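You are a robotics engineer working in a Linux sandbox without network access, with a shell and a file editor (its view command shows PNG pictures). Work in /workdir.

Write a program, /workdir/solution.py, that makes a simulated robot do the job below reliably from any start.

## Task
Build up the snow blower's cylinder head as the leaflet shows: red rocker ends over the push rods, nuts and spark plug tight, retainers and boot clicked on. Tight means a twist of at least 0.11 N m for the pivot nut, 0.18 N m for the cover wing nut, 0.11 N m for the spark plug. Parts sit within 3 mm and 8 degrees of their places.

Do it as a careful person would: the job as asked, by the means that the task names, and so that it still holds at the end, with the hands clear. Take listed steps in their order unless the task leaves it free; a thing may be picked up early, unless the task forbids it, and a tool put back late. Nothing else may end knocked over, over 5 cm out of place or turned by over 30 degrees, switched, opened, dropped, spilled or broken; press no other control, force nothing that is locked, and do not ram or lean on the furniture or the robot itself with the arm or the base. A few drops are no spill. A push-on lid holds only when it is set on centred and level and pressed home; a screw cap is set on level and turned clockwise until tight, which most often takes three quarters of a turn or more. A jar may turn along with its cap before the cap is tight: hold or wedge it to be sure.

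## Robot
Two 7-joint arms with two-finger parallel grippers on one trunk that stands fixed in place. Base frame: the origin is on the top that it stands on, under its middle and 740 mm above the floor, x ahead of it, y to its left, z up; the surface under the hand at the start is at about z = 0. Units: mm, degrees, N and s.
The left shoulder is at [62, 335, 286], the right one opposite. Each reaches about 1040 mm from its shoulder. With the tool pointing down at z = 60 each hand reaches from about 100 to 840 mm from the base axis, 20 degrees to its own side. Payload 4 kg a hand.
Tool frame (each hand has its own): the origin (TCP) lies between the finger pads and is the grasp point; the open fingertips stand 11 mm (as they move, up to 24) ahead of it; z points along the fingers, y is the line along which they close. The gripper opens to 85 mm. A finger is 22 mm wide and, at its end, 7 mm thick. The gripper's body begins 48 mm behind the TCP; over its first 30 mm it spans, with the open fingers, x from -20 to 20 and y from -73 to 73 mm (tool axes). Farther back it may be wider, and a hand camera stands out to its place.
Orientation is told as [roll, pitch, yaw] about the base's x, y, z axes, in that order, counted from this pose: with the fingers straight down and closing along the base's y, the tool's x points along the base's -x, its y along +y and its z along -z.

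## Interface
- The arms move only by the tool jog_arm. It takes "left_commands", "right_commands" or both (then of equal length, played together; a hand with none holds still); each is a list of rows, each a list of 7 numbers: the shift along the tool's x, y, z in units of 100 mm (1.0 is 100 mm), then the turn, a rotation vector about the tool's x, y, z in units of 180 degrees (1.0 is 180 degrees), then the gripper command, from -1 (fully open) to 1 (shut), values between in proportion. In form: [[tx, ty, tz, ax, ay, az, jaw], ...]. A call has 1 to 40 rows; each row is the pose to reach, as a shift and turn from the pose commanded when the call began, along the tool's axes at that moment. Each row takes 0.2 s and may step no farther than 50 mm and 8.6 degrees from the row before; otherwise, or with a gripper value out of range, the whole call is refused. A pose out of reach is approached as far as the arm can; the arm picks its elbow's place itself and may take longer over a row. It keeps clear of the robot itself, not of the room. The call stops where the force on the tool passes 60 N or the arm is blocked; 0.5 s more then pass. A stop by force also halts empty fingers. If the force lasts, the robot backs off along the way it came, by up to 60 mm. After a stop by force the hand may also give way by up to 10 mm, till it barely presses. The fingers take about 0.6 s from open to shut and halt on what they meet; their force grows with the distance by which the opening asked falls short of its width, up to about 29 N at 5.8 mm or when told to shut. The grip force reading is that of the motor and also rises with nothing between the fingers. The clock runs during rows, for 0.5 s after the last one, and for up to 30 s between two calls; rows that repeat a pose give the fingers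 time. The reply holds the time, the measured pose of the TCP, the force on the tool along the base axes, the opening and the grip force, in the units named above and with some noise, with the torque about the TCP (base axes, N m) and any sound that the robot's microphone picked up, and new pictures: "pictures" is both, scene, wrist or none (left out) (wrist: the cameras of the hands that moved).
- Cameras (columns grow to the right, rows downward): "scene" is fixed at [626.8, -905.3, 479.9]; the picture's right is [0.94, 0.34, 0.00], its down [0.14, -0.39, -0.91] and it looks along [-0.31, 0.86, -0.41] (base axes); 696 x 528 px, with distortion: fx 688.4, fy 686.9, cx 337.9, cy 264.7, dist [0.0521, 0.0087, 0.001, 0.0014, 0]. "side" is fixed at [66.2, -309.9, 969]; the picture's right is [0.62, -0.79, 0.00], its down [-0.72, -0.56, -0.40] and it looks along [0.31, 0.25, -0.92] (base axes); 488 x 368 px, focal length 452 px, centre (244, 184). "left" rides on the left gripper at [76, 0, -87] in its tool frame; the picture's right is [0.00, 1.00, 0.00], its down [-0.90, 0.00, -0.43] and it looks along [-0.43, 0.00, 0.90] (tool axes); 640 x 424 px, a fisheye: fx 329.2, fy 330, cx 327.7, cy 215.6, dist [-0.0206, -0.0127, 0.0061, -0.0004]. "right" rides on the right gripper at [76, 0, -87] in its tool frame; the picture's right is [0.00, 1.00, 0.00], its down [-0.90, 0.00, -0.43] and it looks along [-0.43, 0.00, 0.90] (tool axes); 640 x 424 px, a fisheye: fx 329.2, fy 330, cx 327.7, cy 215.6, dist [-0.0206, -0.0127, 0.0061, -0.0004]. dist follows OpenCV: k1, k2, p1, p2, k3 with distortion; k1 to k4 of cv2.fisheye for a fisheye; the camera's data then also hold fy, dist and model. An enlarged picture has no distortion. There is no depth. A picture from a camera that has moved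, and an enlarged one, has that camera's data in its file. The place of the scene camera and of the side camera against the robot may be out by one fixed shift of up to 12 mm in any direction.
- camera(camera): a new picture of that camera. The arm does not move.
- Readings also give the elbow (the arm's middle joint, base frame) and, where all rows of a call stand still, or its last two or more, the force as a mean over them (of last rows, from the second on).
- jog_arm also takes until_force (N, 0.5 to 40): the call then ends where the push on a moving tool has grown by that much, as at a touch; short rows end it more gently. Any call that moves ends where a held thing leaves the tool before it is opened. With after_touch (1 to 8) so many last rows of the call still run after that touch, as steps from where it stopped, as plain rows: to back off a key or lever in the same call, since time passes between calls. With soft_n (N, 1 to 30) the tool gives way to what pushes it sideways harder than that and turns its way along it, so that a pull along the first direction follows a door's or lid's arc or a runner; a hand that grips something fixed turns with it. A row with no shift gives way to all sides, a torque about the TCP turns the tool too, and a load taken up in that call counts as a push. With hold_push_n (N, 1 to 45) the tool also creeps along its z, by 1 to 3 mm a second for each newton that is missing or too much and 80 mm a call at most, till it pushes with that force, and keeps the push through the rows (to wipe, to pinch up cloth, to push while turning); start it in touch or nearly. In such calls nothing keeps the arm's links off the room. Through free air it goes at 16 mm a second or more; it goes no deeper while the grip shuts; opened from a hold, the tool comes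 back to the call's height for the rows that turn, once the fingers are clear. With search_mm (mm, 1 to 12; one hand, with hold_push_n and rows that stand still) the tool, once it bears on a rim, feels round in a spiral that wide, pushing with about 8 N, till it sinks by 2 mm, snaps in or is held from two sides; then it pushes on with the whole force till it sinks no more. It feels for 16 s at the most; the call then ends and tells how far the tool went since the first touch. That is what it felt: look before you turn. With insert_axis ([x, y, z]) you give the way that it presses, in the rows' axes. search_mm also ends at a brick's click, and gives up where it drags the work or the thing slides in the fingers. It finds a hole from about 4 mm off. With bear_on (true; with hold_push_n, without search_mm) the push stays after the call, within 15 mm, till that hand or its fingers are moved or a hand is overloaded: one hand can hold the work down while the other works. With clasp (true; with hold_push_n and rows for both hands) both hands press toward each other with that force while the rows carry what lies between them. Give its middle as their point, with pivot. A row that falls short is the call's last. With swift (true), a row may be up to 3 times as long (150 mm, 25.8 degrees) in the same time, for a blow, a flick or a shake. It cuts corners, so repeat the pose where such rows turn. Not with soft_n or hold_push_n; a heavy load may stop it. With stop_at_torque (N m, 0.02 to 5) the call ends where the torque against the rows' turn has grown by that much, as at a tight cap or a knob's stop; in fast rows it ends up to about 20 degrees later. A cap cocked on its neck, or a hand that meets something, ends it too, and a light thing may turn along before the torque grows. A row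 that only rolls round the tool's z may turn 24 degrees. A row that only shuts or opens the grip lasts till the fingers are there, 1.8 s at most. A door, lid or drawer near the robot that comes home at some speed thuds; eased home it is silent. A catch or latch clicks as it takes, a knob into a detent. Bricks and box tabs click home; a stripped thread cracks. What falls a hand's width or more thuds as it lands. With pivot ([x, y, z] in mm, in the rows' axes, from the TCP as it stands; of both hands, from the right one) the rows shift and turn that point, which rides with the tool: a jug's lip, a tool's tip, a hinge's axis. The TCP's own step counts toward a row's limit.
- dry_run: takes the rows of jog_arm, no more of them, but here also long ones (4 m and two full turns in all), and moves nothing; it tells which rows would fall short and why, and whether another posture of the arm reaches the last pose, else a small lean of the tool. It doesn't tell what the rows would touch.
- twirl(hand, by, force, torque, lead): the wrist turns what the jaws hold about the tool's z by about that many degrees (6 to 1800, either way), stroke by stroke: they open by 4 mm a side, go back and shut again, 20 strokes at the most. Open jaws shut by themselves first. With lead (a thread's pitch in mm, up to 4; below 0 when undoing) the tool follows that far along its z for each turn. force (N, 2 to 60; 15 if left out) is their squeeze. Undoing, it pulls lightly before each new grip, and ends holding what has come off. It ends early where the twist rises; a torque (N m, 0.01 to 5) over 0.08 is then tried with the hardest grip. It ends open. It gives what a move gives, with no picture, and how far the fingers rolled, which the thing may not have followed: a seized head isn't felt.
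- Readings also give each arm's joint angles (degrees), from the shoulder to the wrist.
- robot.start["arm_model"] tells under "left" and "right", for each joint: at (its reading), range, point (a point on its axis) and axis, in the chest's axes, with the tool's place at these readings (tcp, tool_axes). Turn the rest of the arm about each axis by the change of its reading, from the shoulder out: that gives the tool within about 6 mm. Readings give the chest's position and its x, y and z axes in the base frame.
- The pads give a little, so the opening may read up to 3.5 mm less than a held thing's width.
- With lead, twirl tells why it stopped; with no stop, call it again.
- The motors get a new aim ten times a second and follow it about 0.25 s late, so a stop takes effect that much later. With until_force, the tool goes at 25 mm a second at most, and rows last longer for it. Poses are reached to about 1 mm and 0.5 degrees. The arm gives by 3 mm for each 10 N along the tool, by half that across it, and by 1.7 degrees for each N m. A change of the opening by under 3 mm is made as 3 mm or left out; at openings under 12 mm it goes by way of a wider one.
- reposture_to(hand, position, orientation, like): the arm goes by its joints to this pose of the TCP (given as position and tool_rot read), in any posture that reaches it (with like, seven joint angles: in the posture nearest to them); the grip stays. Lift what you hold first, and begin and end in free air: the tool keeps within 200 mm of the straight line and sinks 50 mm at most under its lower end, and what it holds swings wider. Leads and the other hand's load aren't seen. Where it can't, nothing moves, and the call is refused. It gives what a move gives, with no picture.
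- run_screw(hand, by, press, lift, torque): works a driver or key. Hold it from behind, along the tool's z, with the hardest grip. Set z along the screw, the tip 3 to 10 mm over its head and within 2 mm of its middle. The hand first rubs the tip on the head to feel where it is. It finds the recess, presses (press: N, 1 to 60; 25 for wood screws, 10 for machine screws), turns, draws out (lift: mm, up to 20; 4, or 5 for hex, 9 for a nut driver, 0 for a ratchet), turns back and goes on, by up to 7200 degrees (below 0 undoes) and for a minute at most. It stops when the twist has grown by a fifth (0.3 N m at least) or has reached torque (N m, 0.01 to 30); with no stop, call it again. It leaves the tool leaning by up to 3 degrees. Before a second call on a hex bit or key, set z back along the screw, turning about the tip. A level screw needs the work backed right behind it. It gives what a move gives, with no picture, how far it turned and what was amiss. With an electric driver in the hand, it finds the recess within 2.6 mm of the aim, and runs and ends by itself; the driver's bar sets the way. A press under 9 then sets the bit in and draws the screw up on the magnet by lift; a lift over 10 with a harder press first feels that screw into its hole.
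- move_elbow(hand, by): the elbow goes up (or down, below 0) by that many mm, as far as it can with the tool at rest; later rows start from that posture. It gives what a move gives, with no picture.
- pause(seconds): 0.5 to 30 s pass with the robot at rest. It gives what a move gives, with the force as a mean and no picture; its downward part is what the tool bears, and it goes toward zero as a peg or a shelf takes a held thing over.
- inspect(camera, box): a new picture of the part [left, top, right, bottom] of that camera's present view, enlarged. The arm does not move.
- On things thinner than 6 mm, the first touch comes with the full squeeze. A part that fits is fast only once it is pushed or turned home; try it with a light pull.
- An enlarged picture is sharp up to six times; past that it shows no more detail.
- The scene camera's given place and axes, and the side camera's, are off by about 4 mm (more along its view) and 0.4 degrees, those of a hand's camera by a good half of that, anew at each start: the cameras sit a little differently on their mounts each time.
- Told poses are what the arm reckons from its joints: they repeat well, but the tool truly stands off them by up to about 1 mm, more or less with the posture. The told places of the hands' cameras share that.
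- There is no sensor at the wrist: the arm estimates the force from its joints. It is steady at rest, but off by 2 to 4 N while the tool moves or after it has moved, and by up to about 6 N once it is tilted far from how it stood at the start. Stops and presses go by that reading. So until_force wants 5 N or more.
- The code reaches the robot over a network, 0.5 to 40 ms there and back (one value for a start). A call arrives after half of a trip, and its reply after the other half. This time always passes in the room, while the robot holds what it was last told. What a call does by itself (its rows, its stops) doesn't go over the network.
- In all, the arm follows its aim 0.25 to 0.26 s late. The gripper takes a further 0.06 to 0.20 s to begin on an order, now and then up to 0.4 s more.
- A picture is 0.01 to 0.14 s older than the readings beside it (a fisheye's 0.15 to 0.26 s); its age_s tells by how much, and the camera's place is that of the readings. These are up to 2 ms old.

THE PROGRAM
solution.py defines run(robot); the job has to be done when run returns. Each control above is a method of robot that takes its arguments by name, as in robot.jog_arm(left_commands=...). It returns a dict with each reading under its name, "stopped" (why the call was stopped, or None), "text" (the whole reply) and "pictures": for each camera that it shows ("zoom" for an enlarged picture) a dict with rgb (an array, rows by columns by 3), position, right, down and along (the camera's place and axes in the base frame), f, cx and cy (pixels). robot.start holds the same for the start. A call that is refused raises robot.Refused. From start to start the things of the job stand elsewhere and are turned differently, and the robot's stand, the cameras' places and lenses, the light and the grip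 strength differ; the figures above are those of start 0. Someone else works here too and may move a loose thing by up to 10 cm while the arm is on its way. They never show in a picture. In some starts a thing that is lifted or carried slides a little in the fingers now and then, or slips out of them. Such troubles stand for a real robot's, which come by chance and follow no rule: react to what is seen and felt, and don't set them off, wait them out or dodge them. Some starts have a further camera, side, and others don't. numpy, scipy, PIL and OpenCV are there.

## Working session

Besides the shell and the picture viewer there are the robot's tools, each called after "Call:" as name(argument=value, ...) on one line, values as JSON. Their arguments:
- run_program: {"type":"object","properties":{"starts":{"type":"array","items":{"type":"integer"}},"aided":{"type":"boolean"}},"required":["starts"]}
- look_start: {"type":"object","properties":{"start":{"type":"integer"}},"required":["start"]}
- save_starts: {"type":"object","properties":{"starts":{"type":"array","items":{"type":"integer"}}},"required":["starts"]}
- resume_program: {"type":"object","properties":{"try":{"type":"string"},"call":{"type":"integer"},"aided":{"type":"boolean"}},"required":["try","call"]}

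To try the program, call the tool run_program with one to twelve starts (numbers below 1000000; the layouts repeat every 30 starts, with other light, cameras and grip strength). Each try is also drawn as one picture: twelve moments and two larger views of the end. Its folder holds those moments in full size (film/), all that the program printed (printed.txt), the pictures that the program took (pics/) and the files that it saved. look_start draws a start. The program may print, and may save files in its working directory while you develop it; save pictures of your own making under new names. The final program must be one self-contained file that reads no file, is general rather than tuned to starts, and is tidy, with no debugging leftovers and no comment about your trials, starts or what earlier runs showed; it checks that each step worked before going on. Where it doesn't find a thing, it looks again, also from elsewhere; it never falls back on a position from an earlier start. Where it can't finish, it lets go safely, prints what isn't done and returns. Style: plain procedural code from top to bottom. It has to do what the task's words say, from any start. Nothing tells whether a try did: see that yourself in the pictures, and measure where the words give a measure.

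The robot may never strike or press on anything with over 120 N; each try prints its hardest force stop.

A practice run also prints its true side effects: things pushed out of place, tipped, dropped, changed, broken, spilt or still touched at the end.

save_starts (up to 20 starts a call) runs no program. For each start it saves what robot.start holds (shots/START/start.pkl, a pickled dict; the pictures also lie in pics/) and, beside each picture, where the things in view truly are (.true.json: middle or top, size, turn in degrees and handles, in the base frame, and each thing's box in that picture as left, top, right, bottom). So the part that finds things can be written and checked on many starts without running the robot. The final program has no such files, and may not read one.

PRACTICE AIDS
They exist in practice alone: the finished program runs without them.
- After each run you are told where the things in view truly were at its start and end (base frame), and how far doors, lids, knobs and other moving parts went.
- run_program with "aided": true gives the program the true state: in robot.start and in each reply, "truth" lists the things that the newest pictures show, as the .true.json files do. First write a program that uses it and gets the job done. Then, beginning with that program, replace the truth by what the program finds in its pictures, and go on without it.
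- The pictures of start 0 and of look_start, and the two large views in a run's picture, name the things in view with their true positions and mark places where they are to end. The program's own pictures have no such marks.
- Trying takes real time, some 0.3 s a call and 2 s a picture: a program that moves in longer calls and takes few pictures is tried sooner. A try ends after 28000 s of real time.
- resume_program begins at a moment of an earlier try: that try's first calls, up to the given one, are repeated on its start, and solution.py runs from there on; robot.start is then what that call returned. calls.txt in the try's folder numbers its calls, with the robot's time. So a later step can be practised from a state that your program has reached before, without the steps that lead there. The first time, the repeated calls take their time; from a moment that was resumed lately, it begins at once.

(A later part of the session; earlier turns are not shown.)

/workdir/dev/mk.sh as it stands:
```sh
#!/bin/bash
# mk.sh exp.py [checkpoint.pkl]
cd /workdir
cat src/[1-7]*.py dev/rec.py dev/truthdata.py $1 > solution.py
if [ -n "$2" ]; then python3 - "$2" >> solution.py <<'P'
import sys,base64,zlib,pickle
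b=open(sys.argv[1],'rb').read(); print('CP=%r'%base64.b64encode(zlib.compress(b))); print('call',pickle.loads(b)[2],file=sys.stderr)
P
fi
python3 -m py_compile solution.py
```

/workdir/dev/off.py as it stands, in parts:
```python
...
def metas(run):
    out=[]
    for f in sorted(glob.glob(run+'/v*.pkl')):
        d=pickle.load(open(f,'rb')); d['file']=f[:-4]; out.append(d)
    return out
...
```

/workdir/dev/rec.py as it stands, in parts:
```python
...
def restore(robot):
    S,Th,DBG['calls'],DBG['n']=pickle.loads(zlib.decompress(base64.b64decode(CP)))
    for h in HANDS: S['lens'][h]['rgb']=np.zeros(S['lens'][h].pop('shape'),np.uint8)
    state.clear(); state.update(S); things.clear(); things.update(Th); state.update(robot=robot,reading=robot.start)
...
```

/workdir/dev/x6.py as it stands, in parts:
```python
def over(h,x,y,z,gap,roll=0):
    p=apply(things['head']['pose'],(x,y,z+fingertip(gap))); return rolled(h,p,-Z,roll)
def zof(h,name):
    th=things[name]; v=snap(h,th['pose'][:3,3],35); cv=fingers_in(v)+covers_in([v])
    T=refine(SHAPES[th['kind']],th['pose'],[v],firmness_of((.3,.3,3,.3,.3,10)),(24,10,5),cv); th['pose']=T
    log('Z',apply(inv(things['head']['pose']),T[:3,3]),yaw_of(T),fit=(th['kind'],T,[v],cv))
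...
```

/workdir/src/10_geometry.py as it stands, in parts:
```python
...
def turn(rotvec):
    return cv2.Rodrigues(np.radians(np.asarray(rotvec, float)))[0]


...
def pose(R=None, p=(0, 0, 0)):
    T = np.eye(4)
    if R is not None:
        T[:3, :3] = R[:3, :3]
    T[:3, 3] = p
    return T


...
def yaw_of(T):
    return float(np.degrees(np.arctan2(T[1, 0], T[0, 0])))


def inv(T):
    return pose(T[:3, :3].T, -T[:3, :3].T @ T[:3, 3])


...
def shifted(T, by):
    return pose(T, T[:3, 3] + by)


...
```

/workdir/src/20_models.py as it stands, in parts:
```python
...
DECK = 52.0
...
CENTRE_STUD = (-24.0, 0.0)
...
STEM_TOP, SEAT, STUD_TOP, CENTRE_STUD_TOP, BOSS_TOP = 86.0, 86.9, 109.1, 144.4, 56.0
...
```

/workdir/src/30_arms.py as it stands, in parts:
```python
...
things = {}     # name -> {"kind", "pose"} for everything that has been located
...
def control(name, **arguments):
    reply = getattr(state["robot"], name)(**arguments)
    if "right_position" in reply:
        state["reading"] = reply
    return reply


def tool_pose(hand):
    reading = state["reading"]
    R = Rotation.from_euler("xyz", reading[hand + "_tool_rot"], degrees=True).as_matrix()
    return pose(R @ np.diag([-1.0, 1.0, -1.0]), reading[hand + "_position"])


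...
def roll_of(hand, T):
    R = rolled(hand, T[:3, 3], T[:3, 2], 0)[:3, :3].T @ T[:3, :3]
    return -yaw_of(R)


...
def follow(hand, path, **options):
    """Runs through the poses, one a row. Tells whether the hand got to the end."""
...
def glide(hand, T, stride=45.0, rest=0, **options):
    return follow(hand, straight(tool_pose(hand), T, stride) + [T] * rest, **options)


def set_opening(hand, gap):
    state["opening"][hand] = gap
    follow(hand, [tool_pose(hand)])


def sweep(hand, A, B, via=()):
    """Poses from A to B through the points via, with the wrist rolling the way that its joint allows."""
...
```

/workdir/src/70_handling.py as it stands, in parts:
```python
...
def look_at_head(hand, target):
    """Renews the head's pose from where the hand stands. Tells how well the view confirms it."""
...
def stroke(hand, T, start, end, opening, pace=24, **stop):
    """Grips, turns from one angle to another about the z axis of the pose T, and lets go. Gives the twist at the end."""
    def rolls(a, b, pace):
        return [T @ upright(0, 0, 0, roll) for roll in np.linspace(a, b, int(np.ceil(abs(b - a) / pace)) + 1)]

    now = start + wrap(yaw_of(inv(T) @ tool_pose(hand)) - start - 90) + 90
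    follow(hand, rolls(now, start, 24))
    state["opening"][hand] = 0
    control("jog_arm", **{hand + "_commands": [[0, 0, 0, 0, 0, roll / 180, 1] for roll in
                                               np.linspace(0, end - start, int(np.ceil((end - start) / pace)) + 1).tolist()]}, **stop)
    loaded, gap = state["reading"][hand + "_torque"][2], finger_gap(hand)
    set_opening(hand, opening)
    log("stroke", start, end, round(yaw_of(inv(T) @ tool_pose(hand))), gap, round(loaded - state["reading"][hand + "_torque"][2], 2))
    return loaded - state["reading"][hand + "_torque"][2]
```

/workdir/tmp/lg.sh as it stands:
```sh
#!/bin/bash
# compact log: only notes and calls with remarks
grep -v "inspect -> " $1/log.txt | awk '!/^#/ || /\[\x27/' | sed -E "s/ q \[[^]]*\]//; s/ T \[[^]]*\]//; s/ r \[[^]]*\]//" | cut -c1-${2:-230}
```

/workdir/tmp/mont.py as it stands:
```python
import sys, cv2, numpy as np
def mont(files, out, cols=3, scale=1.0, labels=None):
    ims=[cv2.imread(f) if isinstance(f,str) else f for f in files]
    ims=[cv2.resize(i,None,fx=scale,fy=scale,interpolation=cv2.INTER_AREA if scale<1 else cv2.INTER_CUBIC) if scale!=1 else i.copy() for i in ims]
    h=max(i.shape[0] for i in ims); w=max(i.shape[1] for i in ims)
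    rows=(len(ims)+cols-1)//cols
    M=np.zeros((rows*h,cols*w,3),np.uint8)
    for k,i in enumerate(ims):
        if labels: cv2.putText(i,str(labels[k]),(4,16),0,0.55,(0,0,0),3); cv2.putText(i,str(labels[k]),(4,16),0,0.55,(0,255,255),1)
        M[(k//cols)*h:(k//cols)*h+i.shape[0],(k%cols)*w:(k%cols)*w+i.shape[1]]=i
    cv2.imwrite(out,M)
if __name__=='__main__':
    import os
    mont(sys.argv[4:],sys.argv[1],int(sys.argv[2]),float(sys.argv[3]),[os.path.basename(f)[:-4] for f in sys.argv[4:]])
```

Call:
run_program(starts=[16,25,7], aided=true)

```text
start 16: the program crashed; ended at 152 s after 70 calls; force stops 0; side effects: none; picture: runs/016_start16/film.png
truly, at the start (base frame, mm): cylinder head middle [284.0, -211.0, 72.0], turned -137.0 degrees; valve spring middle [135.0, -70.0, 11.0], turned -115.0 degrees; push rod middle [187.0, 110.0, 45.0], turned -45.0 degrees; rocker arm middle [244.0, 85.0, 19.0], turned 46.0 degrees; valve spring middle [177.0, -52.0, 23.0], turned -45.0 degrees; push rod middle [301.0, -4.0, 45.0], turned -45.0 degrees; rocker arm middle [239.0, 10.0, 19.0], turned -45.0 degrees; valve cover middle [559.0, -342.0, 52.0], turned 138.0 degrees; spring retainer middle [101.0, 23.0, 16.0], turned -45.0 degrees; pivot nut middle [181.0, 146.0, 7.0], turned 36.0 degrees; spring retainer middle [233.0, -89.0, 16.0], turned -177.0 degrees; pivot nut middle [328.0, -17.0, 7.0], turned -82.0 degrees; cover wing nut middle [480.0, -303.0, 21.0], turned -151.0 degrees; spark plug middle [503.0, -258.0, 22.0], turned -90.0 degrees; plug boot middle [477.0, -420.0, 10.0], turned 179.0 degrees; parts board middle [541.0, -329.0, 12.0], turned -45.0 degrees
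truly, at the end (base frame, mm): cylinder head middle [284.0, -211.0, 72.0], turned -137.0 degrees; valve spring middle [135.0, -70.0, 11.0], turned -115.0 degrees; push rod middle [187.0, 110.0, 45.0], turned -45.0 degrees; rocker arm middle [244.0, 85.0, 19.0], turned 46.0 degrees; valve spring middle [177.0, -52.0, 23.0], turned -45.0 degrees; push rod middle [301.0, -4.0, 45.0], turned -45.0 degrees; rocker arm middle [239.0, 10.0, 19.0], turned -45.0 degrees; valve cover middle [302.0, -195.0, 92.0], turned -137.0 degrees; spring retainer middle [101.0, 23.0, 16.0], turned -45.0 degrees; pivot nut middle [181.0, 146.0, 7.0], turned 36.0 degrees; spring retainer middle [233.0, -89.0, 16.0], turned -177.0 degrees; pivot nut middle [328.0, -17.0, 7.0], turned -82.0 degrees; cover wing nut middle [480.0, -303.0, 21.0], turned -151.0 degrees; spark plug middle [465.0, -285.0, 22.0], turned -140.0 degrees; plug boot middle [477.0, -420.0, 10.0], turned 179.0 degrees; parts board middle [541.0, -329.0, 12.0], turned -45.0 degrees
the right hand was stopped on its way
the wing nut 1 was missed
Traceback (most recent call last):
  File "solution.py", line 1550, in run
    plan=fetch(name,place); h=plan['hand']
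  File "solution.py", line 1534, in fetch
    plan=plan_move(name,seats_of(kind,place),[h,other(h)]); log('PLAN',name,plan['hand'],plan['moves'],plan['grasp']['pose'][:3].ravel(),plan['pick']['room'],plan['place']['room'],round(time.time()-t0,1))
                                                                            ~~~~^^^^^^^^
TypeError: 'NoneType' object is not subscriptable

start 25: the program ran to its end; ended at 408 s after 216 calls; force stops 0; side effects: none; picture: runs/016_start25/film.png
truly, at the start (base frame, mm): cylinder head middle [397.0, -124.0, 72.0], turned -129.0 degrees; valve spring middle [136.0, -63.0, 11.0], turned 52.0 degrees; push rod middle [187.0, 110.0, 45.0], turned -45.0 degrees; rocker arm middle [201.0, 48.0, 19.0], turned -45.0 degrees; valve spring middle [177.0, -109.0, 11.0], turned -166.0 degrees; push rod middle [301.0, -4.0, 45.0], turned -45.0 degrees; rocker arm middle [239.0, 10.0, 19.0], turned -45.0 degrees; valve cover middle [578.0, -375.0, 52.0], turned 142.0 degrees; spring retainer middle [91.0, -8.0, 11.0], turned -77.0 degrees; pivot nut middle [144.0, 87.0, 19.0], turned 61.0 degrees; spring retainer middle [214.0, -90.0, 16.0], turned -45.0 degrees; pivot nut middle [262.0, -63.0, 19.0], turned -154.0 degrees; cover wing nut middle [467.0, -409.0, 9.0], turned 16.0 degrees; spark plug middle [453.0, -249.0, 15.0], turned 172.0 degrees; plug boot middle [473.0, -309.0, 22.0], turned 131.0 degrees; parts board middle [541.0, -329.0, 12.0], turned -45.0 degrees
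truly, at the end (base frame, mm): cylinder head middle [397.0, -123.0, 72.0], turned -130.0 degrees; valve spring middle [136.0, -63.0, 11.0], turned 52.0 degrees; push rod middle [187.0, 110.0, 45.0], turned -45.0 degrees; rocker arm middle [201.0, 48.0, 19.0], turned -45.0 degrees; valve spring middle [177.0, -109.0, 11.0], turned -166.0 degrees; push rod middle [301.0, -4.0, 45.0], turned -45.0 degrees; rocker arm middle [239.0, 10.0, 19.0], turned -45.0 degrees; valve cover middle [412.0, -104.0, 92.0], turned -130.0 degrees; spring retainer middle [91.0, -8.0, 11.0], turned -77.0 degrees; pivot nut middle [144.0, 87.0, 19.0], turned 61.0 degrees; spring retainer middle [214.0, -90.0, 16.0], turned -45.0 degrees; pivot nut middle [262.0, -63.0, 19.0], turned -154.0 degrees; cover wing nut middle [412.0, -104.0, 146.0], turned -126.0 degrees; spark plug middle [354.0, -173.0, 74.0], turned -160.0 degrees; plug boot middle [354.0, -173.0, 94.0], turned -168.0 degrees; parts board middle [202.0, 11.0, 16.0], turned -45.0 degrees
real 661 cpu 19

start 7: the program ran to its end; ended at 503 s after 267 calls; force stops 0; side effects: none; picture: runs/016_start7/film.png
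truly, at the start (base frame, mm): cylinder head middle [353.0, -203.0, 72.0], turned -129.0 degrees; valve spring middle [139.0, -14.0, 23.0], turned -45.0 degrees; push rod middle [187.0, 110.0, 45.0], turned -45.0 degrees; rocker arm middle [201.0, 48.0, 19.0], turned -45.0 degrees; valve spring middle [133.0, -80.0, 10.0], turned 139.0 degrees; push rod middle [301.0, -4.0, 45.0], turned -45.0 degrees; rocker arm middle [239.0, 10.0, 19.0], turned -45.0 degrees; valve cover middle [559.0, -402.0, 52.0], turned 62.0 degrees; spring retainer middle [95.0, 12.0, 16.0], turned -161.0 degrees; pivot nut middle [176.0, 139.0, 7.0], turned 41.0 degrees; spring retainer middle [116.0, 51.0, 16.0], turned 85.0 degrees; pivot nut middle [166.0, 67.0, 19.0], turned 175.0 degrees; cover wing nut middle [460.0, -345.0, 21.0], turned 0.0 degrees; spark plug middle [553.0, -268.0, 22.0], turned -11.0 degrees; plug boot middle [516.0, -296.0, 22.0], turned -176.0 degrees; parts board middle [541.0, -329.0, 12.0], turned -45.0 degrees
truly, at the end (base frame, mm): cylinder head middle [353.0, -203.0, 72.0], turned -129.0 degrees; valve spring middle [139.0, -14.0, 23.0], turned -45.0 degrees; push rod middle [187.0, 110.0, 45.0], turned -45.0 degrees; rocker arm middle [201.0, 48.0, 19.0], turned -45.0 degrees; valve spring middle [133.0, -80.0, 10.0], turned 139.0 degrees; push rod middle [301.0, -4.0, 45.0], turned -45.0 degrees; rocker arm middle [239.0, 10.0, 19.0], turned -45.0 degrees; valve cover middle [368.0, -185.0, 92.0], turned 51.0 degrees; spring retainer middle [95.0, 12.0, 16.0], turned -161.0 degrees; pivot nut middle [176.0, 139.0, 7.0], turned 41.0 degrees; spring retainer middle [116.0, 51.0, 16.0], turned 85.0 degrees; pivot nut middle [166.0, 67.0, 19.0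], turned 175.0 degrees; cover wing nut middle [368.0, -184.0, 144.0], turned -69.0 degrees; spark plug middle [312.0, -254.0, 74.0], turned -128.0 degrees; plug boot middle [312.0, -254.0, 94.0], turned 97.0 degrees; parts board middle [541.0, -329.0, 12.0], turned -45.0 degrees
real 792 cpu 27
```

```bash
cd /workdir; tmp/lg.sh runs/016_start7 300 | grep -v -E "CHECKP|^left|^right" | sed -E 's/; the commanded pose is now the measured one//'; echo; echo =====; tmp/lg.sh runs/016_start16 260| grep -v CHECKP
```

```text
examine plug 1 0.8 (array([ 552.54, -268.12,   22.82]), array([ 0.99, -0.15, -0.  ]))
PLAN plug 1 right 3 [-0.   -0.   -1.   21.5  -0.    1.   -0.    0.03  1.    0.   -0.    8.5 ] 4.0 4.0 2.6
standoff 0.6 [ 0.15  0.2  -0.59 -0.   -0.42 -0.1 ]
gap 11.7 12
in hand 0.56 [-0.38 -0.05  0.46 -0.01 -0.25 -0.03]
examine plug 1 0.79 (array([ 371.68, -398.93,   10.41]), array([ 0.94, -0.34, -0.03]))
PLAN plug 1 right 2 [ -0.43   0.71  -0.56  15.5    0.43   0.71   0.56 -15.43   0.79   0.    -0.61  20.24] 1.421329042347626 4.0 0.4
standoff 0.59 [ 0.06 -0.17 -0.07  0.1   0.02  0.01]
gap 12.1 12
in hand 0.52 [ 0.38  0.3   0.   -0.57  0.41 -1.54]
examine plug 1 0.8 (array([ 372.2 , -399.58,   30.38]), array([-0., -0.,  1.]))
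PLAN plug 1 right 1 [ 0.87 -0.5   0.    0.   -0.5  -0.87  0.    0.    0.    0.   -1.   25.  ] 4.0 4.0 1.1
standoff 0.51 [ 0.25  0.04 -0.01  0.   -0.04  0.06]
gap 12.1 12
in hand 0.6 [-0.1  -0.07 -0.14  0.16 -0.22  0.41]
head 0.67 [-0.08  0.05  0.21  0.05 -0.06  0.05]
#72 jog_arm right {'right_commands': 9, 'until_force': 7} t 130.7 p [312.6, -253.7, 104.5] F [-2.3, -1.3, 1.6] g 12.1 30.7 ['stopped in row 6 (right hand): TOUCH']
landed -2.4670636776327655
#73 jog_arm right {'right_commands': 3, 'hold_push_n': 8, 'search_mm': 3} t 136.3 p [312.5, -253.8, 104.5] F [-0.8, -0.6, 0.6] g 12.1 30.3 ['the right tool went since the first touch: [-0.1, -0.1, -0.1]', 'stopped in row 3 (right hand): it sank and bears again, or is held from two sides; the command
searched -2.4744858562160914
Z [65.82 -0.58 79.16] 51.036889942676524
stroke -90 90 90 12.1 0.07
stroke -90 90 90 12.1 -0.16
Z [66.03 -0.48 78.07] 50.76126945524512
stroke -90 90 90 12.1 -0.08
stroke -90 90 90 12.1 0.04
Z [65.92 -0.33 77.09] 50.259915470449364
stroke -90 90 90 12.1 0.06
stroke -90 90 90 12.1 0.22
Z [66.03 -0.5  75.71] 50.064148491701246
stroke -90 90 90 12.1 0.01
stroke -90 90 90 11.7 0.07
Z [66.07 -0.49 74.14] 62.624116217653345
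stroke -90 90 90 12.1 -0.04
stroke -90 90 90 12.1 0.09
Z [65.88 -0.11 74.38] 56.4757451183656
stroke -90 90 90 12.1 -0.18
stroke -90 90 90 12.1 0.2
Z [66.2  -0.38 74.63] 54.99297510729739
stroke -90 90 90 12.1 0.24
stroke -90 90 90 12.1 0.01
Z [66.41 -0.4  73.76] 52.396310753869365
stroke -90 90 90 12.1 -0.03
stroke -90 90 90 12.1 -0.02
Z [66.1  -0.15 74.37] 52.205619400658016
examine cover 1 0.85 (array([ 559.18, -401.76,   51.11]), array([0., 0., 1.]))
PLAN cover 1 right 1 [ 0.71 -0.71  0.    0.   -0.71 -0.71  0.    0.    0.    0.   -1.   52.28] 4.0 4.0 2.1
standoff 0.56 [ 0.04 -0.26  0.3   0.16 -0.07 -0.11]
gap 28.9 29.6
in hand 0.58 [ 0.01  0.11 -0.37  0.01 -0.05 -0.05]
head 0.62 [ 0.18 -0.35  0.08 -0.01  0.01  0.01]
#150 jog_arm right {'right_commands': 12, 'until_force': 7} t 287.2 p [369.0, -184.6, 144.0] F [-1.7, 0.2, -1.7] g 28.9 30.8 ['stopped in row 12 (right hand): TOUCH']
landed 0.5241615093960377
examine wing nut 1 0.94 (array([ 459.3 , -344.82,   21.94]), array([ 0., -0.,  1.]))
PLAN wing nut 1 right 1 [-0.    1.    0.    0.    1.    0.    0.    0.    0.    0.   -1.   22.51] 4.0 4.0 0.4
standoff 0.78 [ 0.11  0.13 -0.06 -0.08  0.01 -0.02]
gap 37.1 37.4
in hand 0.81 [-0.15  0.84 -0.04 -0.54 -0.05  0.09]
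head 0.63 [-0.54  0.39  0.04  0.01 -0.02 -0.14]
#168 jog_arm right {'right_commands': 9, 'until_force': 7} t 317.1 p [368.3, -184.3, 169.7] F [-1.9, -1.2, 2.7] g 37.1 30.4 ['stopped in row 6 (right hand): TOUCH']
landed -1.883063434254808
#169 jog_arm right {'right_commands': 3, 'hold_push_n': 8, 'search_mm': 3} t 323.6 p [368.0, -184.2, 169.3] F [-2.2, 0.4, -0.1] g 37.1 30.6 ['the right tool went since the first touch: [-0.3, 0.0, -0.4]', 'stopped in row 3 (right hand): it sank and bears again, or is held from two sides; the command
searched -2.2843573415954666
Z [-24.1    0.47 146.84] -68.87505578452817
roll 85.73816271812082
stroke 0 180 -180 16.0 0.02
Z [-24.22   0.58 146.09] -68.53231145007456
stroke 0 180 -180 16.0 -0.04
Z [-24.3    0.38 145.98] -68.84219096763997
stroke 0 180 -180 16.0 0.09
Z [-24.34   0.35 145.06] -69.11646420940161
stroke 0 180 -180 16.0 0.0
Z [-24.29   0.21 145.  ] -69.18855002965722
examine boot 1 0.86 (array([ 514.03, -295.91,   22.32]), array([-0.54,  0.84, -0.  ]))
PLAN boot 1 right 3 [ 0.   -0.17 -0.99 21.03 -0.   -0.99  0.17 -3.61 -1.    0.   -0.    4.  ] 4.0 4.0 2.7
standoff 0.68 [ 0.24  0.29  0.15 -0.54 -0.35  0.52]
gap 13.7 20
in hand 0.22 [ 0.02  0.15  1.55 -0.    0.28  0.46]
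examine boot 1 0.94 (array([ 569.34, -406.16,   22.28]), array([-0.98,  0.18, -0.  ]))
PLAN boot 1 right 2 [-0.71 -0.04 -0.71 17.2  -0.03  1.   -0.03  0.65  0.71  0.   -0.71 21.21] 2.045474052429199 4.0 0.7
standoff 0.84 [-0.49 -0.2  -0.39  0.1   0.56 -0.03]
gap 13.3 20
in hand 0.26 [ 0.07 -0.01 -0.12 -0.21  1.32 -0.78]
examine boot 1 0.88 (array([ 568.76, -400.88,   32.23]), array([ 0., -0.,  1.]))
PLAN boot 1 right 1 [-0.71  0.71  0.    0.    0.71  0.71  0.    0.    0.    0.   -1.   20.34] 4.0 3.7012939453125 0.5
standoff 0.8 [-0.18  0.06  0.02 -0.    0.07  0.02]
gap 13.3 20
in hand 0.36 [-0.37  0.15  0.48  0.11  0.26 -0.  ]
head 0.72 [ 0.16 -0.39  0.14 -0.02  0.01  0.09]
#250 jog_arm right {'right_commands': 19, 'until_force': 7} t 481.8 p [311.7, -254.3, 134.5] F [-3.9, 0.1, 2.1] g 19.5 31.0 ['stopped in row 7 (right hand): TOUCH']
landed 23.122121499375154
#251 jog_arm right {'right_commands': 3, 'hold_push_n': 8, 'search_mm': 3} t 486.0 p [311.0, -254.1, 115.9] F [-1.9, -1.2, 1.5] g 19.5 30.4 ['the right tool went since the first touch: [-0.9, 0.1, -18.2]', 'stopped in row 3 (right hand): it sank and bears again, or is held from two sides; the comman
searched 4.530187062439708
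Z [66.6  -0.39 96.77] -117.03120342173798
PUSH 119.24220819864493 [-3.1 -1.2  0.4]
PUSH 117.94082081292694 [-2.1  0.4 -0.1]
PUSH 115.84099109858703 [-2.4  1.2  1. ]
PUSH 114.44025445584235 [-4.1 -1.   4.1]
PUSH 114.33963748111738 [-4.7 -1.5  8.6]
PUSH 114.13872173641728 [-3.6 -1.6 14. ]
#263 jog_arm right {'right_commands': 4} t 498.6 p [311.7, -254.2, 138.1] F [-3.3, -1.8, 18.7] g 0.0 20.6 ['heard: snap']
PUSH 113.54041241527065 [-3.3 -1.8 18.7]
PUSH 113.44017755124923 [-4.9 -1.4 24. ]
PUSH 113.43980041619282 [-5.9 -1.8 29.9]
Z [66.05 -0.19 93.87] -115.1623668096481

=====
left [-1.98  1.73 -2.01  0.48 -0.29  0.13] [ 285.54 -210.6     0.03]
right [ 0.51 -0.66  0.57  0.08  0.02  0.01] [ 284.4  -211.04    0.05]
examine plug 1 0.78 (array([ 503.01, -258.4 ,   21.68]), array([ 0., -1., -0.]))
PLAN plug 1 right 3 [-0.38  0.   -0.92 21.25 -0.   -1.   -0.    0.   -0.92  0.    0.38 -0.3 ] 2.874502182006836 4.0 19.0
standoff 0.68 [-0.03 -0.25  0.14 -0.37 -0.04  0.19]
gap 11.6 12
#34 jog_arm right {'right_commands': 15} t 89.8 p [456.0, -297.6, 210.0] F [0.9, 0.7, -1.4] g 0.0 25.5 ['heard: thud', 'stopped in row 6 (right hand): the held thing left the tool; the commanded pose is now the measured one']
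TROUBLE the right hand was stopped on its way
examine cover 1 0.85 (array([ 559.34, -341.5 ,   51.18]), array([ 0., -0.,  1.]))
PLAN cover 1 right 1 [-0.71 -0.71  0.    0.   -0.71  0.71  0.    0.   -0.    0.   -1.   52.28] 4.0 4.0 1.8
standoff 0.61 [-0.09  0.28  0.4  -0.1  -0.16  0.14]
gap 28.7 29.6
in hand 0.63 [ 0.43  0.37  0.31 -0.06  0.41  0.26]
head 0.77 [ 0.03 -0.14  0.31  0.02 -0.02 -0.05]
landed -0.11084854991159432
examine wing nut 1 0.95 (array([ 479.89, -303.08,   22.8 ]), array([0., 0., 1.]))
PLAN wing nut 1 right 1 [-1.    0.    0.    0.    0.    1.    0.    0.    0.    0.   -1.   15.45] 2.0948562622070312 4.0 0.3
standoff 0.84 [ 0.4  -0.24 -0.06 -0.02 -0.02  0.04]
#63 jog_arm right {'right_commands': 4, 'until_force': 9} t 143.8 p [482.1, -304.0, 54.6] F [-0.3, 0.0, 0.1] g 27.7 0.1 ['stopped in row 2 (right hand): TOUCH']
gap 0.0 16
TROUBLE the wing nut 1 was missed
examine boot 1 0.94 (array([ 476.42, -420.03,   10.51]), array([-1.  ,  0.02, -0.  ]))
```

```bash
cd /workdir && python3 - <<'E'
s=open('src/70_handling.py').read()
s=s.replace('''    control("jog_arm", **{hand + "_commands": [[0, 0, 0, 0, 0, roll / 180, 1] for roll in
                                               np.linspace(0, end - start, int(np.ceil((end - start) / pace)) + 1).tolist()]}, **stop)
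''','''    rolls = np.linspace(0, end - start, int(np.ceil((end - start) / pace)) + 1).tolist()
    control("jog_arm", **{hand + "_commands": [[0, 0, 0, 0, 0, roll / 180, 1] for roll in rolls + rolls[-1:]]}, **stop)
''').replace("def rolls(a, b, pace)","def way(a, b, pace)").replace("follow(hand, rolls(now","follow(hand, way(now")
open('src/70_handling.py','w').write(s)
E
sed -n '1,/^def run/p' dev/x6.py | head -n -1 > dev/x7.py; cat >> dev/x7.py <<'E'
def run(robot):
    restore(robot); h='right'
    if 'seat' in things['plug 1']:
        name='wing nut 1'; W=things[name]['pose']; T=over(h,*CENTRE_STUD,DECK+78.6+2.5,16); T=min([pose(turn(Z*(yaw_of(W)+k))@np.diag([-1.,1,-1]),T[:3,3]) for k in (0,180)],key=lambda T:abs(roll_of(h,T)-75))
        for i in range(16):
            tw=stroke(h,T,0,180,48,12,stop_at_torque=0.3); y=yaw_of(inv(T)@tool_pose(h))%360
            if i%2 or abs(y-180)>10: zof(h,name)
            if abs(y-180)>10: break
        look_at_head(h,things['head']['pose'][:3,3]+50*Z)
        for i in range(3):
            tw=stroke(h,T,y,y+8,48,2); y=yaw_of(inv(T)@tool_pose(h))%360; zof(h,name); look_at_head(h,things['head']['pose'][:3,3]+50*Z)
    else:
        name='plug 1'; T=over(h,66,0,BOSS_TOP+22,12)
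        for i in range(5): stroke(h,T,-30+i,-10+i,20,10)
        set_opening(h,32); zof(h,name); W=things[name]['pose']
        T=over(h,66,0,BOSS_TOP+3.5,20); T=min([pose(turn(Z*(yaw_of(W)+k))@np.diag([-1.,1,-1]),T[:3,3]) for k in range(30,390,60)],key=lambda T:abs(roll_of(h,T)))
        follow(h,sweep(h,tool_pose(h),shifted(T,Z*18))); glide(h,T,5,1,until_force=8); zof(h,name)
        for e in (0,2,4,6,9,12,20):
            stroke(h,T,0,e+.01,32,2); zof(h,name); look_at_head(h,things['head']['pose'][:3,3]+50*Z)
    glide(h,shifted(tool_pose(h),Z*50))
E
dev/mk.sh dev/x7.py runs/016_start7/cp_plug_down.pkl; grep CHECK runs/016_start7/log.txt | tr '\n' ' '
```

```text
CHECKPOINT cal 24 CHECKPOINT over_plug1 71 CHECKPOINT landed_plug1 74 CHECKPOINT plug_in 77 CHECKPOINT plug_down 134 CHECKPOINT done_plug1 135 CHECKPOINT over_cover1 149 CHECKPOINT landed_cover1 151 CHECKPOINT done_cover1 153 CHECKPOINT over_wingnut1 167 CHECKPOINT landed_wingnut1 170 CHECKPOINT wing_on 173 CHECKPOINT wing_part 190 CHECKPOINT done_wingnut1 191 CHECKPOINT over_boot1 249 CHECKPOINT landed_boot1 252 CHECKPOINT boot_on 255 call 134
```

Call:
resume_program(try="016_start7", call=134, aided=true)

```text
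start 7: the program ran to its end; ended at 314 s after 56 calls; force stops 0; side effects: none; picture: runs/017_start7/film.png
truly, at the start (base frame, mm): cylinder head middle [353.0, -203.0, 72.0], turned -129.0 degrees; valve spring middle [139.0, -14.0, 23.0], turned -45.0 degrees; push rod middle [187.0, 110.0, 45.0], turned -45.0 degrees; rocker arm middle [201.0, 48.0, 19.0], turned -45.0 degrees; valve spring middle [133.0, -80.0, 10.0], turned 139.0 degrees; push rod middle [301.0, -4.0, 45.0], turned -45.0 degrees; rocker arm middle [239.0, 10.0, 19.0], turned -45.0 degrees; valve cover middle [559.0, -402.0, 52.0], turned 62.0 degrees; spring retainer middle [95.0, 12.0, 16.0], turned -161.0 degrees; pivot nut middle [176.0, 139.0, 7.0], turned 41.0 degrees; spring retainer middle [116.0, 51.0, 16.0], turned 85.0 degrees; pivot nut middle [166.0, 67.0, 19.0], turned 175.0 degrees; cover wing nut middle [460.0, -345.0, 21.0], turned 0.0 degrees; spark plug middle [553.0, -268.0, 22.0], turned -11.0 degrees; plug boot middle [516.0, -296.0, 22.0], turned -176.0 degrees; parts board middle [541.0, -329.0, 12.0], turned -45.0 degrees
truly, at the end (base frame, mm): cylinder head middle [353.0, -203.0, 72.0], turned -129.0 degrees; valve spring middle [139.0, -14.0, 23.0], turned -45.0 degrees; push rod middle [187.0, 110.0, 45.0], turned -45.0 degrees; rocker arm middle [201.0, 48.0, 19.0], turned -45.0 degrees; valve spring middle [133.0, -80.0, 10.0], turned 139.0 degrees; push rod middle [301.0, -4.0, 45.0], turned -45.0 degrees; rocker arm middle [239.0, 10.0, 19.0], turned -45.0 degrees; valve cover middle [559.0, -402.0, 52.0], turned 62.0 degrees; spring retainer middle [95.0, 12.0, 16.0], turned -161.0 degrees; pivot nut middle [176.0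, 139.0, 7.0], turned 41.0 degrees; spring retainer middle [116.0, 51.0, 16.0], turned 85.0 degrees; pivot nut middle [166.0, 67.0, 19.0], turned 175.0 degrees; cover wing nut middle [460.0, -345.0, 21.0], turned 0.0 degrees; spark plug middle [312.0, -254.0, 74.0], turned -129.0 degrees; plug boot middle [515.0, -296.0, 22.0], turned -147.0 degrees; parts board middle [541.0, -329.0, 12.0], turned -45.0 degrees
```

```bash
cd /workdir; tmp/lg.sh runs/017_start7 260; dev/mk.sh dev/x7.py runs/016_start7/cp_wing_part.pkl
```

```text
stroke -30 -10 -10 12.1 0.06
stroke -29 -9 -9 12.1 0.05
stroke -28 -8 -8 12.1 0.08
stroke -27 -7 -7 12.1 0.11
stroke -26 -6 -6 12.1 0.08
Z [66.23 -0.12 74.69] 52.3680471039088
Z [66.31  0.04 74.69] 52.08326590274971
stroke 0 0.01 0 19.9 0.02
Z [66.29 -0.07 74.55] 52.074639612000475
head 0.68 [ 0.06  0.11  0.27  0.09 -0.11  0.04]
stroke 0 2.01 2 19.9 0.21
Z [66.22 -0.09 74.32] 50.963707277065055
head 0.67 [ 0.1  -0.01 -0.07  0.03 -0.02 -0.08]
stroke 0 4.01 4 19.9 0.41
Z [66.33 -0.23 74.63] 51.14841762097575
head 0.68 [-0.3   0.09  0.02 -0.    0.02  0.05]
stroke 0 6.01 6 20.3 0.54
Z [66.34  0.39 74.32] 51.11554494569335
head 0.68 [ 0.36 -0.25 -0.09  0.01  0.   -0.04]
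stroke 0 9.01 9 20.7 0.55
Z [66.18 -0.42 74.63] 51.25090143567943
head 0.68 [-0.33  0.38  0.04  0.02 -0.01  0.  ]
stroke 0 12.01 12 21.4 0.46
Z [66.12 -0.01 74.41] 51.17540073144439
head 0.66 [ 0.13  0.11 -0.17 -0.01 -0.    0.03]
stroke 0 20.01 20 22.2 0.49
Z [66.22 -0.14 74.66] 51.346965556257736
head 0.67 [ 0.03  0.07 -0.02 -0.01 -0.01  0.01]call 190
```

Call:
resume_program(try="016_start7", call=190, aided=true)

```text
start 7: the program ran to its end; ended at 460 s after 49 calls; force stops 0; side effects: none; picture: runs/018_start7/film.png
truly, at the start (base frame, mm): cylinder head middle [353.0, -203.0, 72.0], turned -129.0 degrees; valve spring middle [139.0, -14.0, 23.0], turned -45.0 degrees; push rod middle [187.0, 110.0, 45.0], turned -45.0 degrees; rocker arm middle [201.0, 48.0, 19.0], turned -45.0 degrees; valve spring middle [133.0, -80.0, 10.0], turned 139.0 degrees; push rod middle [301.0, -4.0, 45.0], turned -45.0 degrees; rocker arm middle [239.0, 10.0, 19.0], turned -45.0 degrees; valve cover middle [559.0, -402.0, 52.0], turned 62.0 degrees; spring retainer middle [95.0, 12.0, 16.0], turned -161.0 degrees; pivot nut middle [176.0, 139.0, 7.0], turned 41.0 degrees; spring retainer middle [116.0, 51.0, 16.0], turned 85.0 degrees; pivot nut middle [166.0, 67.0, 19.0], turned 175.0 degrees; cover wing nut middle [460.0, -345.0, 21.0], turned 0.0 degrees; spark plug middle [553.0, -268.0, 22.0], turned -11.0 degrees; plug boot middle [516.0, -296.0, 22.0], turned -176.0 degrees; parts board middle [541.0, -329.0, 12.0], turned -45.0 degrees
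truly, at the end (base frame, mm): cylinder head middle [353.0, -203.0, 72.0], turned -129.0 degrees; valve spring middle [139.0, -14.0, 23.0], turned -45.0 degrees; push rod middle [187.0, 110.0, 45.0], turned -45.0 degrees; rocker arm middle [201.0, 48.0, 19.0], turned -45.0 degrees; valve spring middle [133.0, -80.0, 10.0], turned 139.0 degrees; push rod middle [301.0, -4.0, 45.0], turned -45.0 degrees; rocker arm middle [239.0, 10.0, 19.0], turned -45.0 degrees; valve cover middle [368.0, -184.0, 92.0], turned 51.0 degrees; spring retainer middle [95.0, 12.0, 16.0], turned -161.0 degrees; pivot nut middle [176.0, 139.0, 7.0], turned 41.0 degrees; spring retainer middle [116.0, 51.0, 16.0], turned 85.0 degrees; pivot nut middle [166.0, 67.0, 19.0], turned 175.0 degrees; cover wing nut middle [368.0, -184.0, 140.0], turned -107.0 degrees; spark plug middle [311.0, -254.0, 74.0], turned -128.0 degrees; plug boot middle [515.0, -296.0, 22.0], turned -147.0 degrees; parts board middle [541.0, -329.0, 12.0], turned -45.0 degrees
```

```bash
cd /workdir; tmp/lg.sh runs/018_start7 260
```

```text
stroke 0 180 180 16.0 0.18
stroke 0 180 -180 16.0 0.1
Z [-24.46   0.19 143.6 ] -69.84592514187696
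stroke 0 180 180 16.0 0.1
stroke 0 180 180 16.0 0.09
Z [-24.34   0.14 142.41] -70.05744945739139
stroke 0 180 -180 16.0 0.03
stroke 0 180 180 16.0 0.12
Z [-24.01  -0.06 141.89] -70.30601257026169
stroke 0 180 -180 16.0 0.04
stroke 0 180 -180 16.0 0.07
Z [-23.96  -0.17 140.92] -70.55321988524992
#220 jog_arm right {'right_commands': 17, 'stop_at_torque': 0.3} t 445.2 p [367.6, -184.1, 157.5] F [-3.1, -0.9, 0.4] g 16.0 30.8 ['stopped in row 6 (right hand): the torque grew by the amount asked; the commanded pose is now the measured one']
stroke 0 180 43 16.0 -0.08
Z [-23.94  -0.1  140.81] -72.21784407122632
head 0.61 [-0.08 -0.02  0.1   0.01  0.01  0.44]
stroke 43.411449970342765 51.411449970342765 51 16.0 0.24
Z [-23.93   0.13 140.71] -73.82652487373296
head 0.65 [ 0.01 -0.06  0.06 -0.   -0.01 -0.12]
stroke 51.311449970342785 59.311449970342785 59 16.0 0.46
Z [-23.97   0.26 140.73] -74.72482842499987
head 0.64 [-0.07 -0.    0.09 -0.    0.01 -0.03]
stroke 59.21144997034278 67.21144997034278 67 16.0 0.47
Z [-24.08   0.24 140.43] -75.56457185246862
head 0.61 [ 0.3   0.15 -0.03  0.   -0.02 -0.  ]
```

```bash
cd /workdir/dev && cat > t.py <<'E'
from off import *
ims=[];labs=[]
for r,n in (('4','nut 1'),('4','nut 2'),('8','retainer 1'),('8','retainer 2'),('1','nut 1'),('1','nut 2'),('10','nut 1'),('10','nut 2'),('22','nut 1'),('22','nut 2')):
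    M=metas('/workdir/runs/008_start'+r); th=M[-1]['things']
    for d in [d for d in M if d['tag']=='close '+n][-2:]:
        im=cv2.imread(d['file']+'.png'); ims.append(im[170:470,170:470]); labs.append('%s %s t%d'%(r,n,th[n]['tilt']))
mont(ims,'../tmp/m.png',5,1.0,labs)
E
python3 t.py
```

```text
(no output)
```

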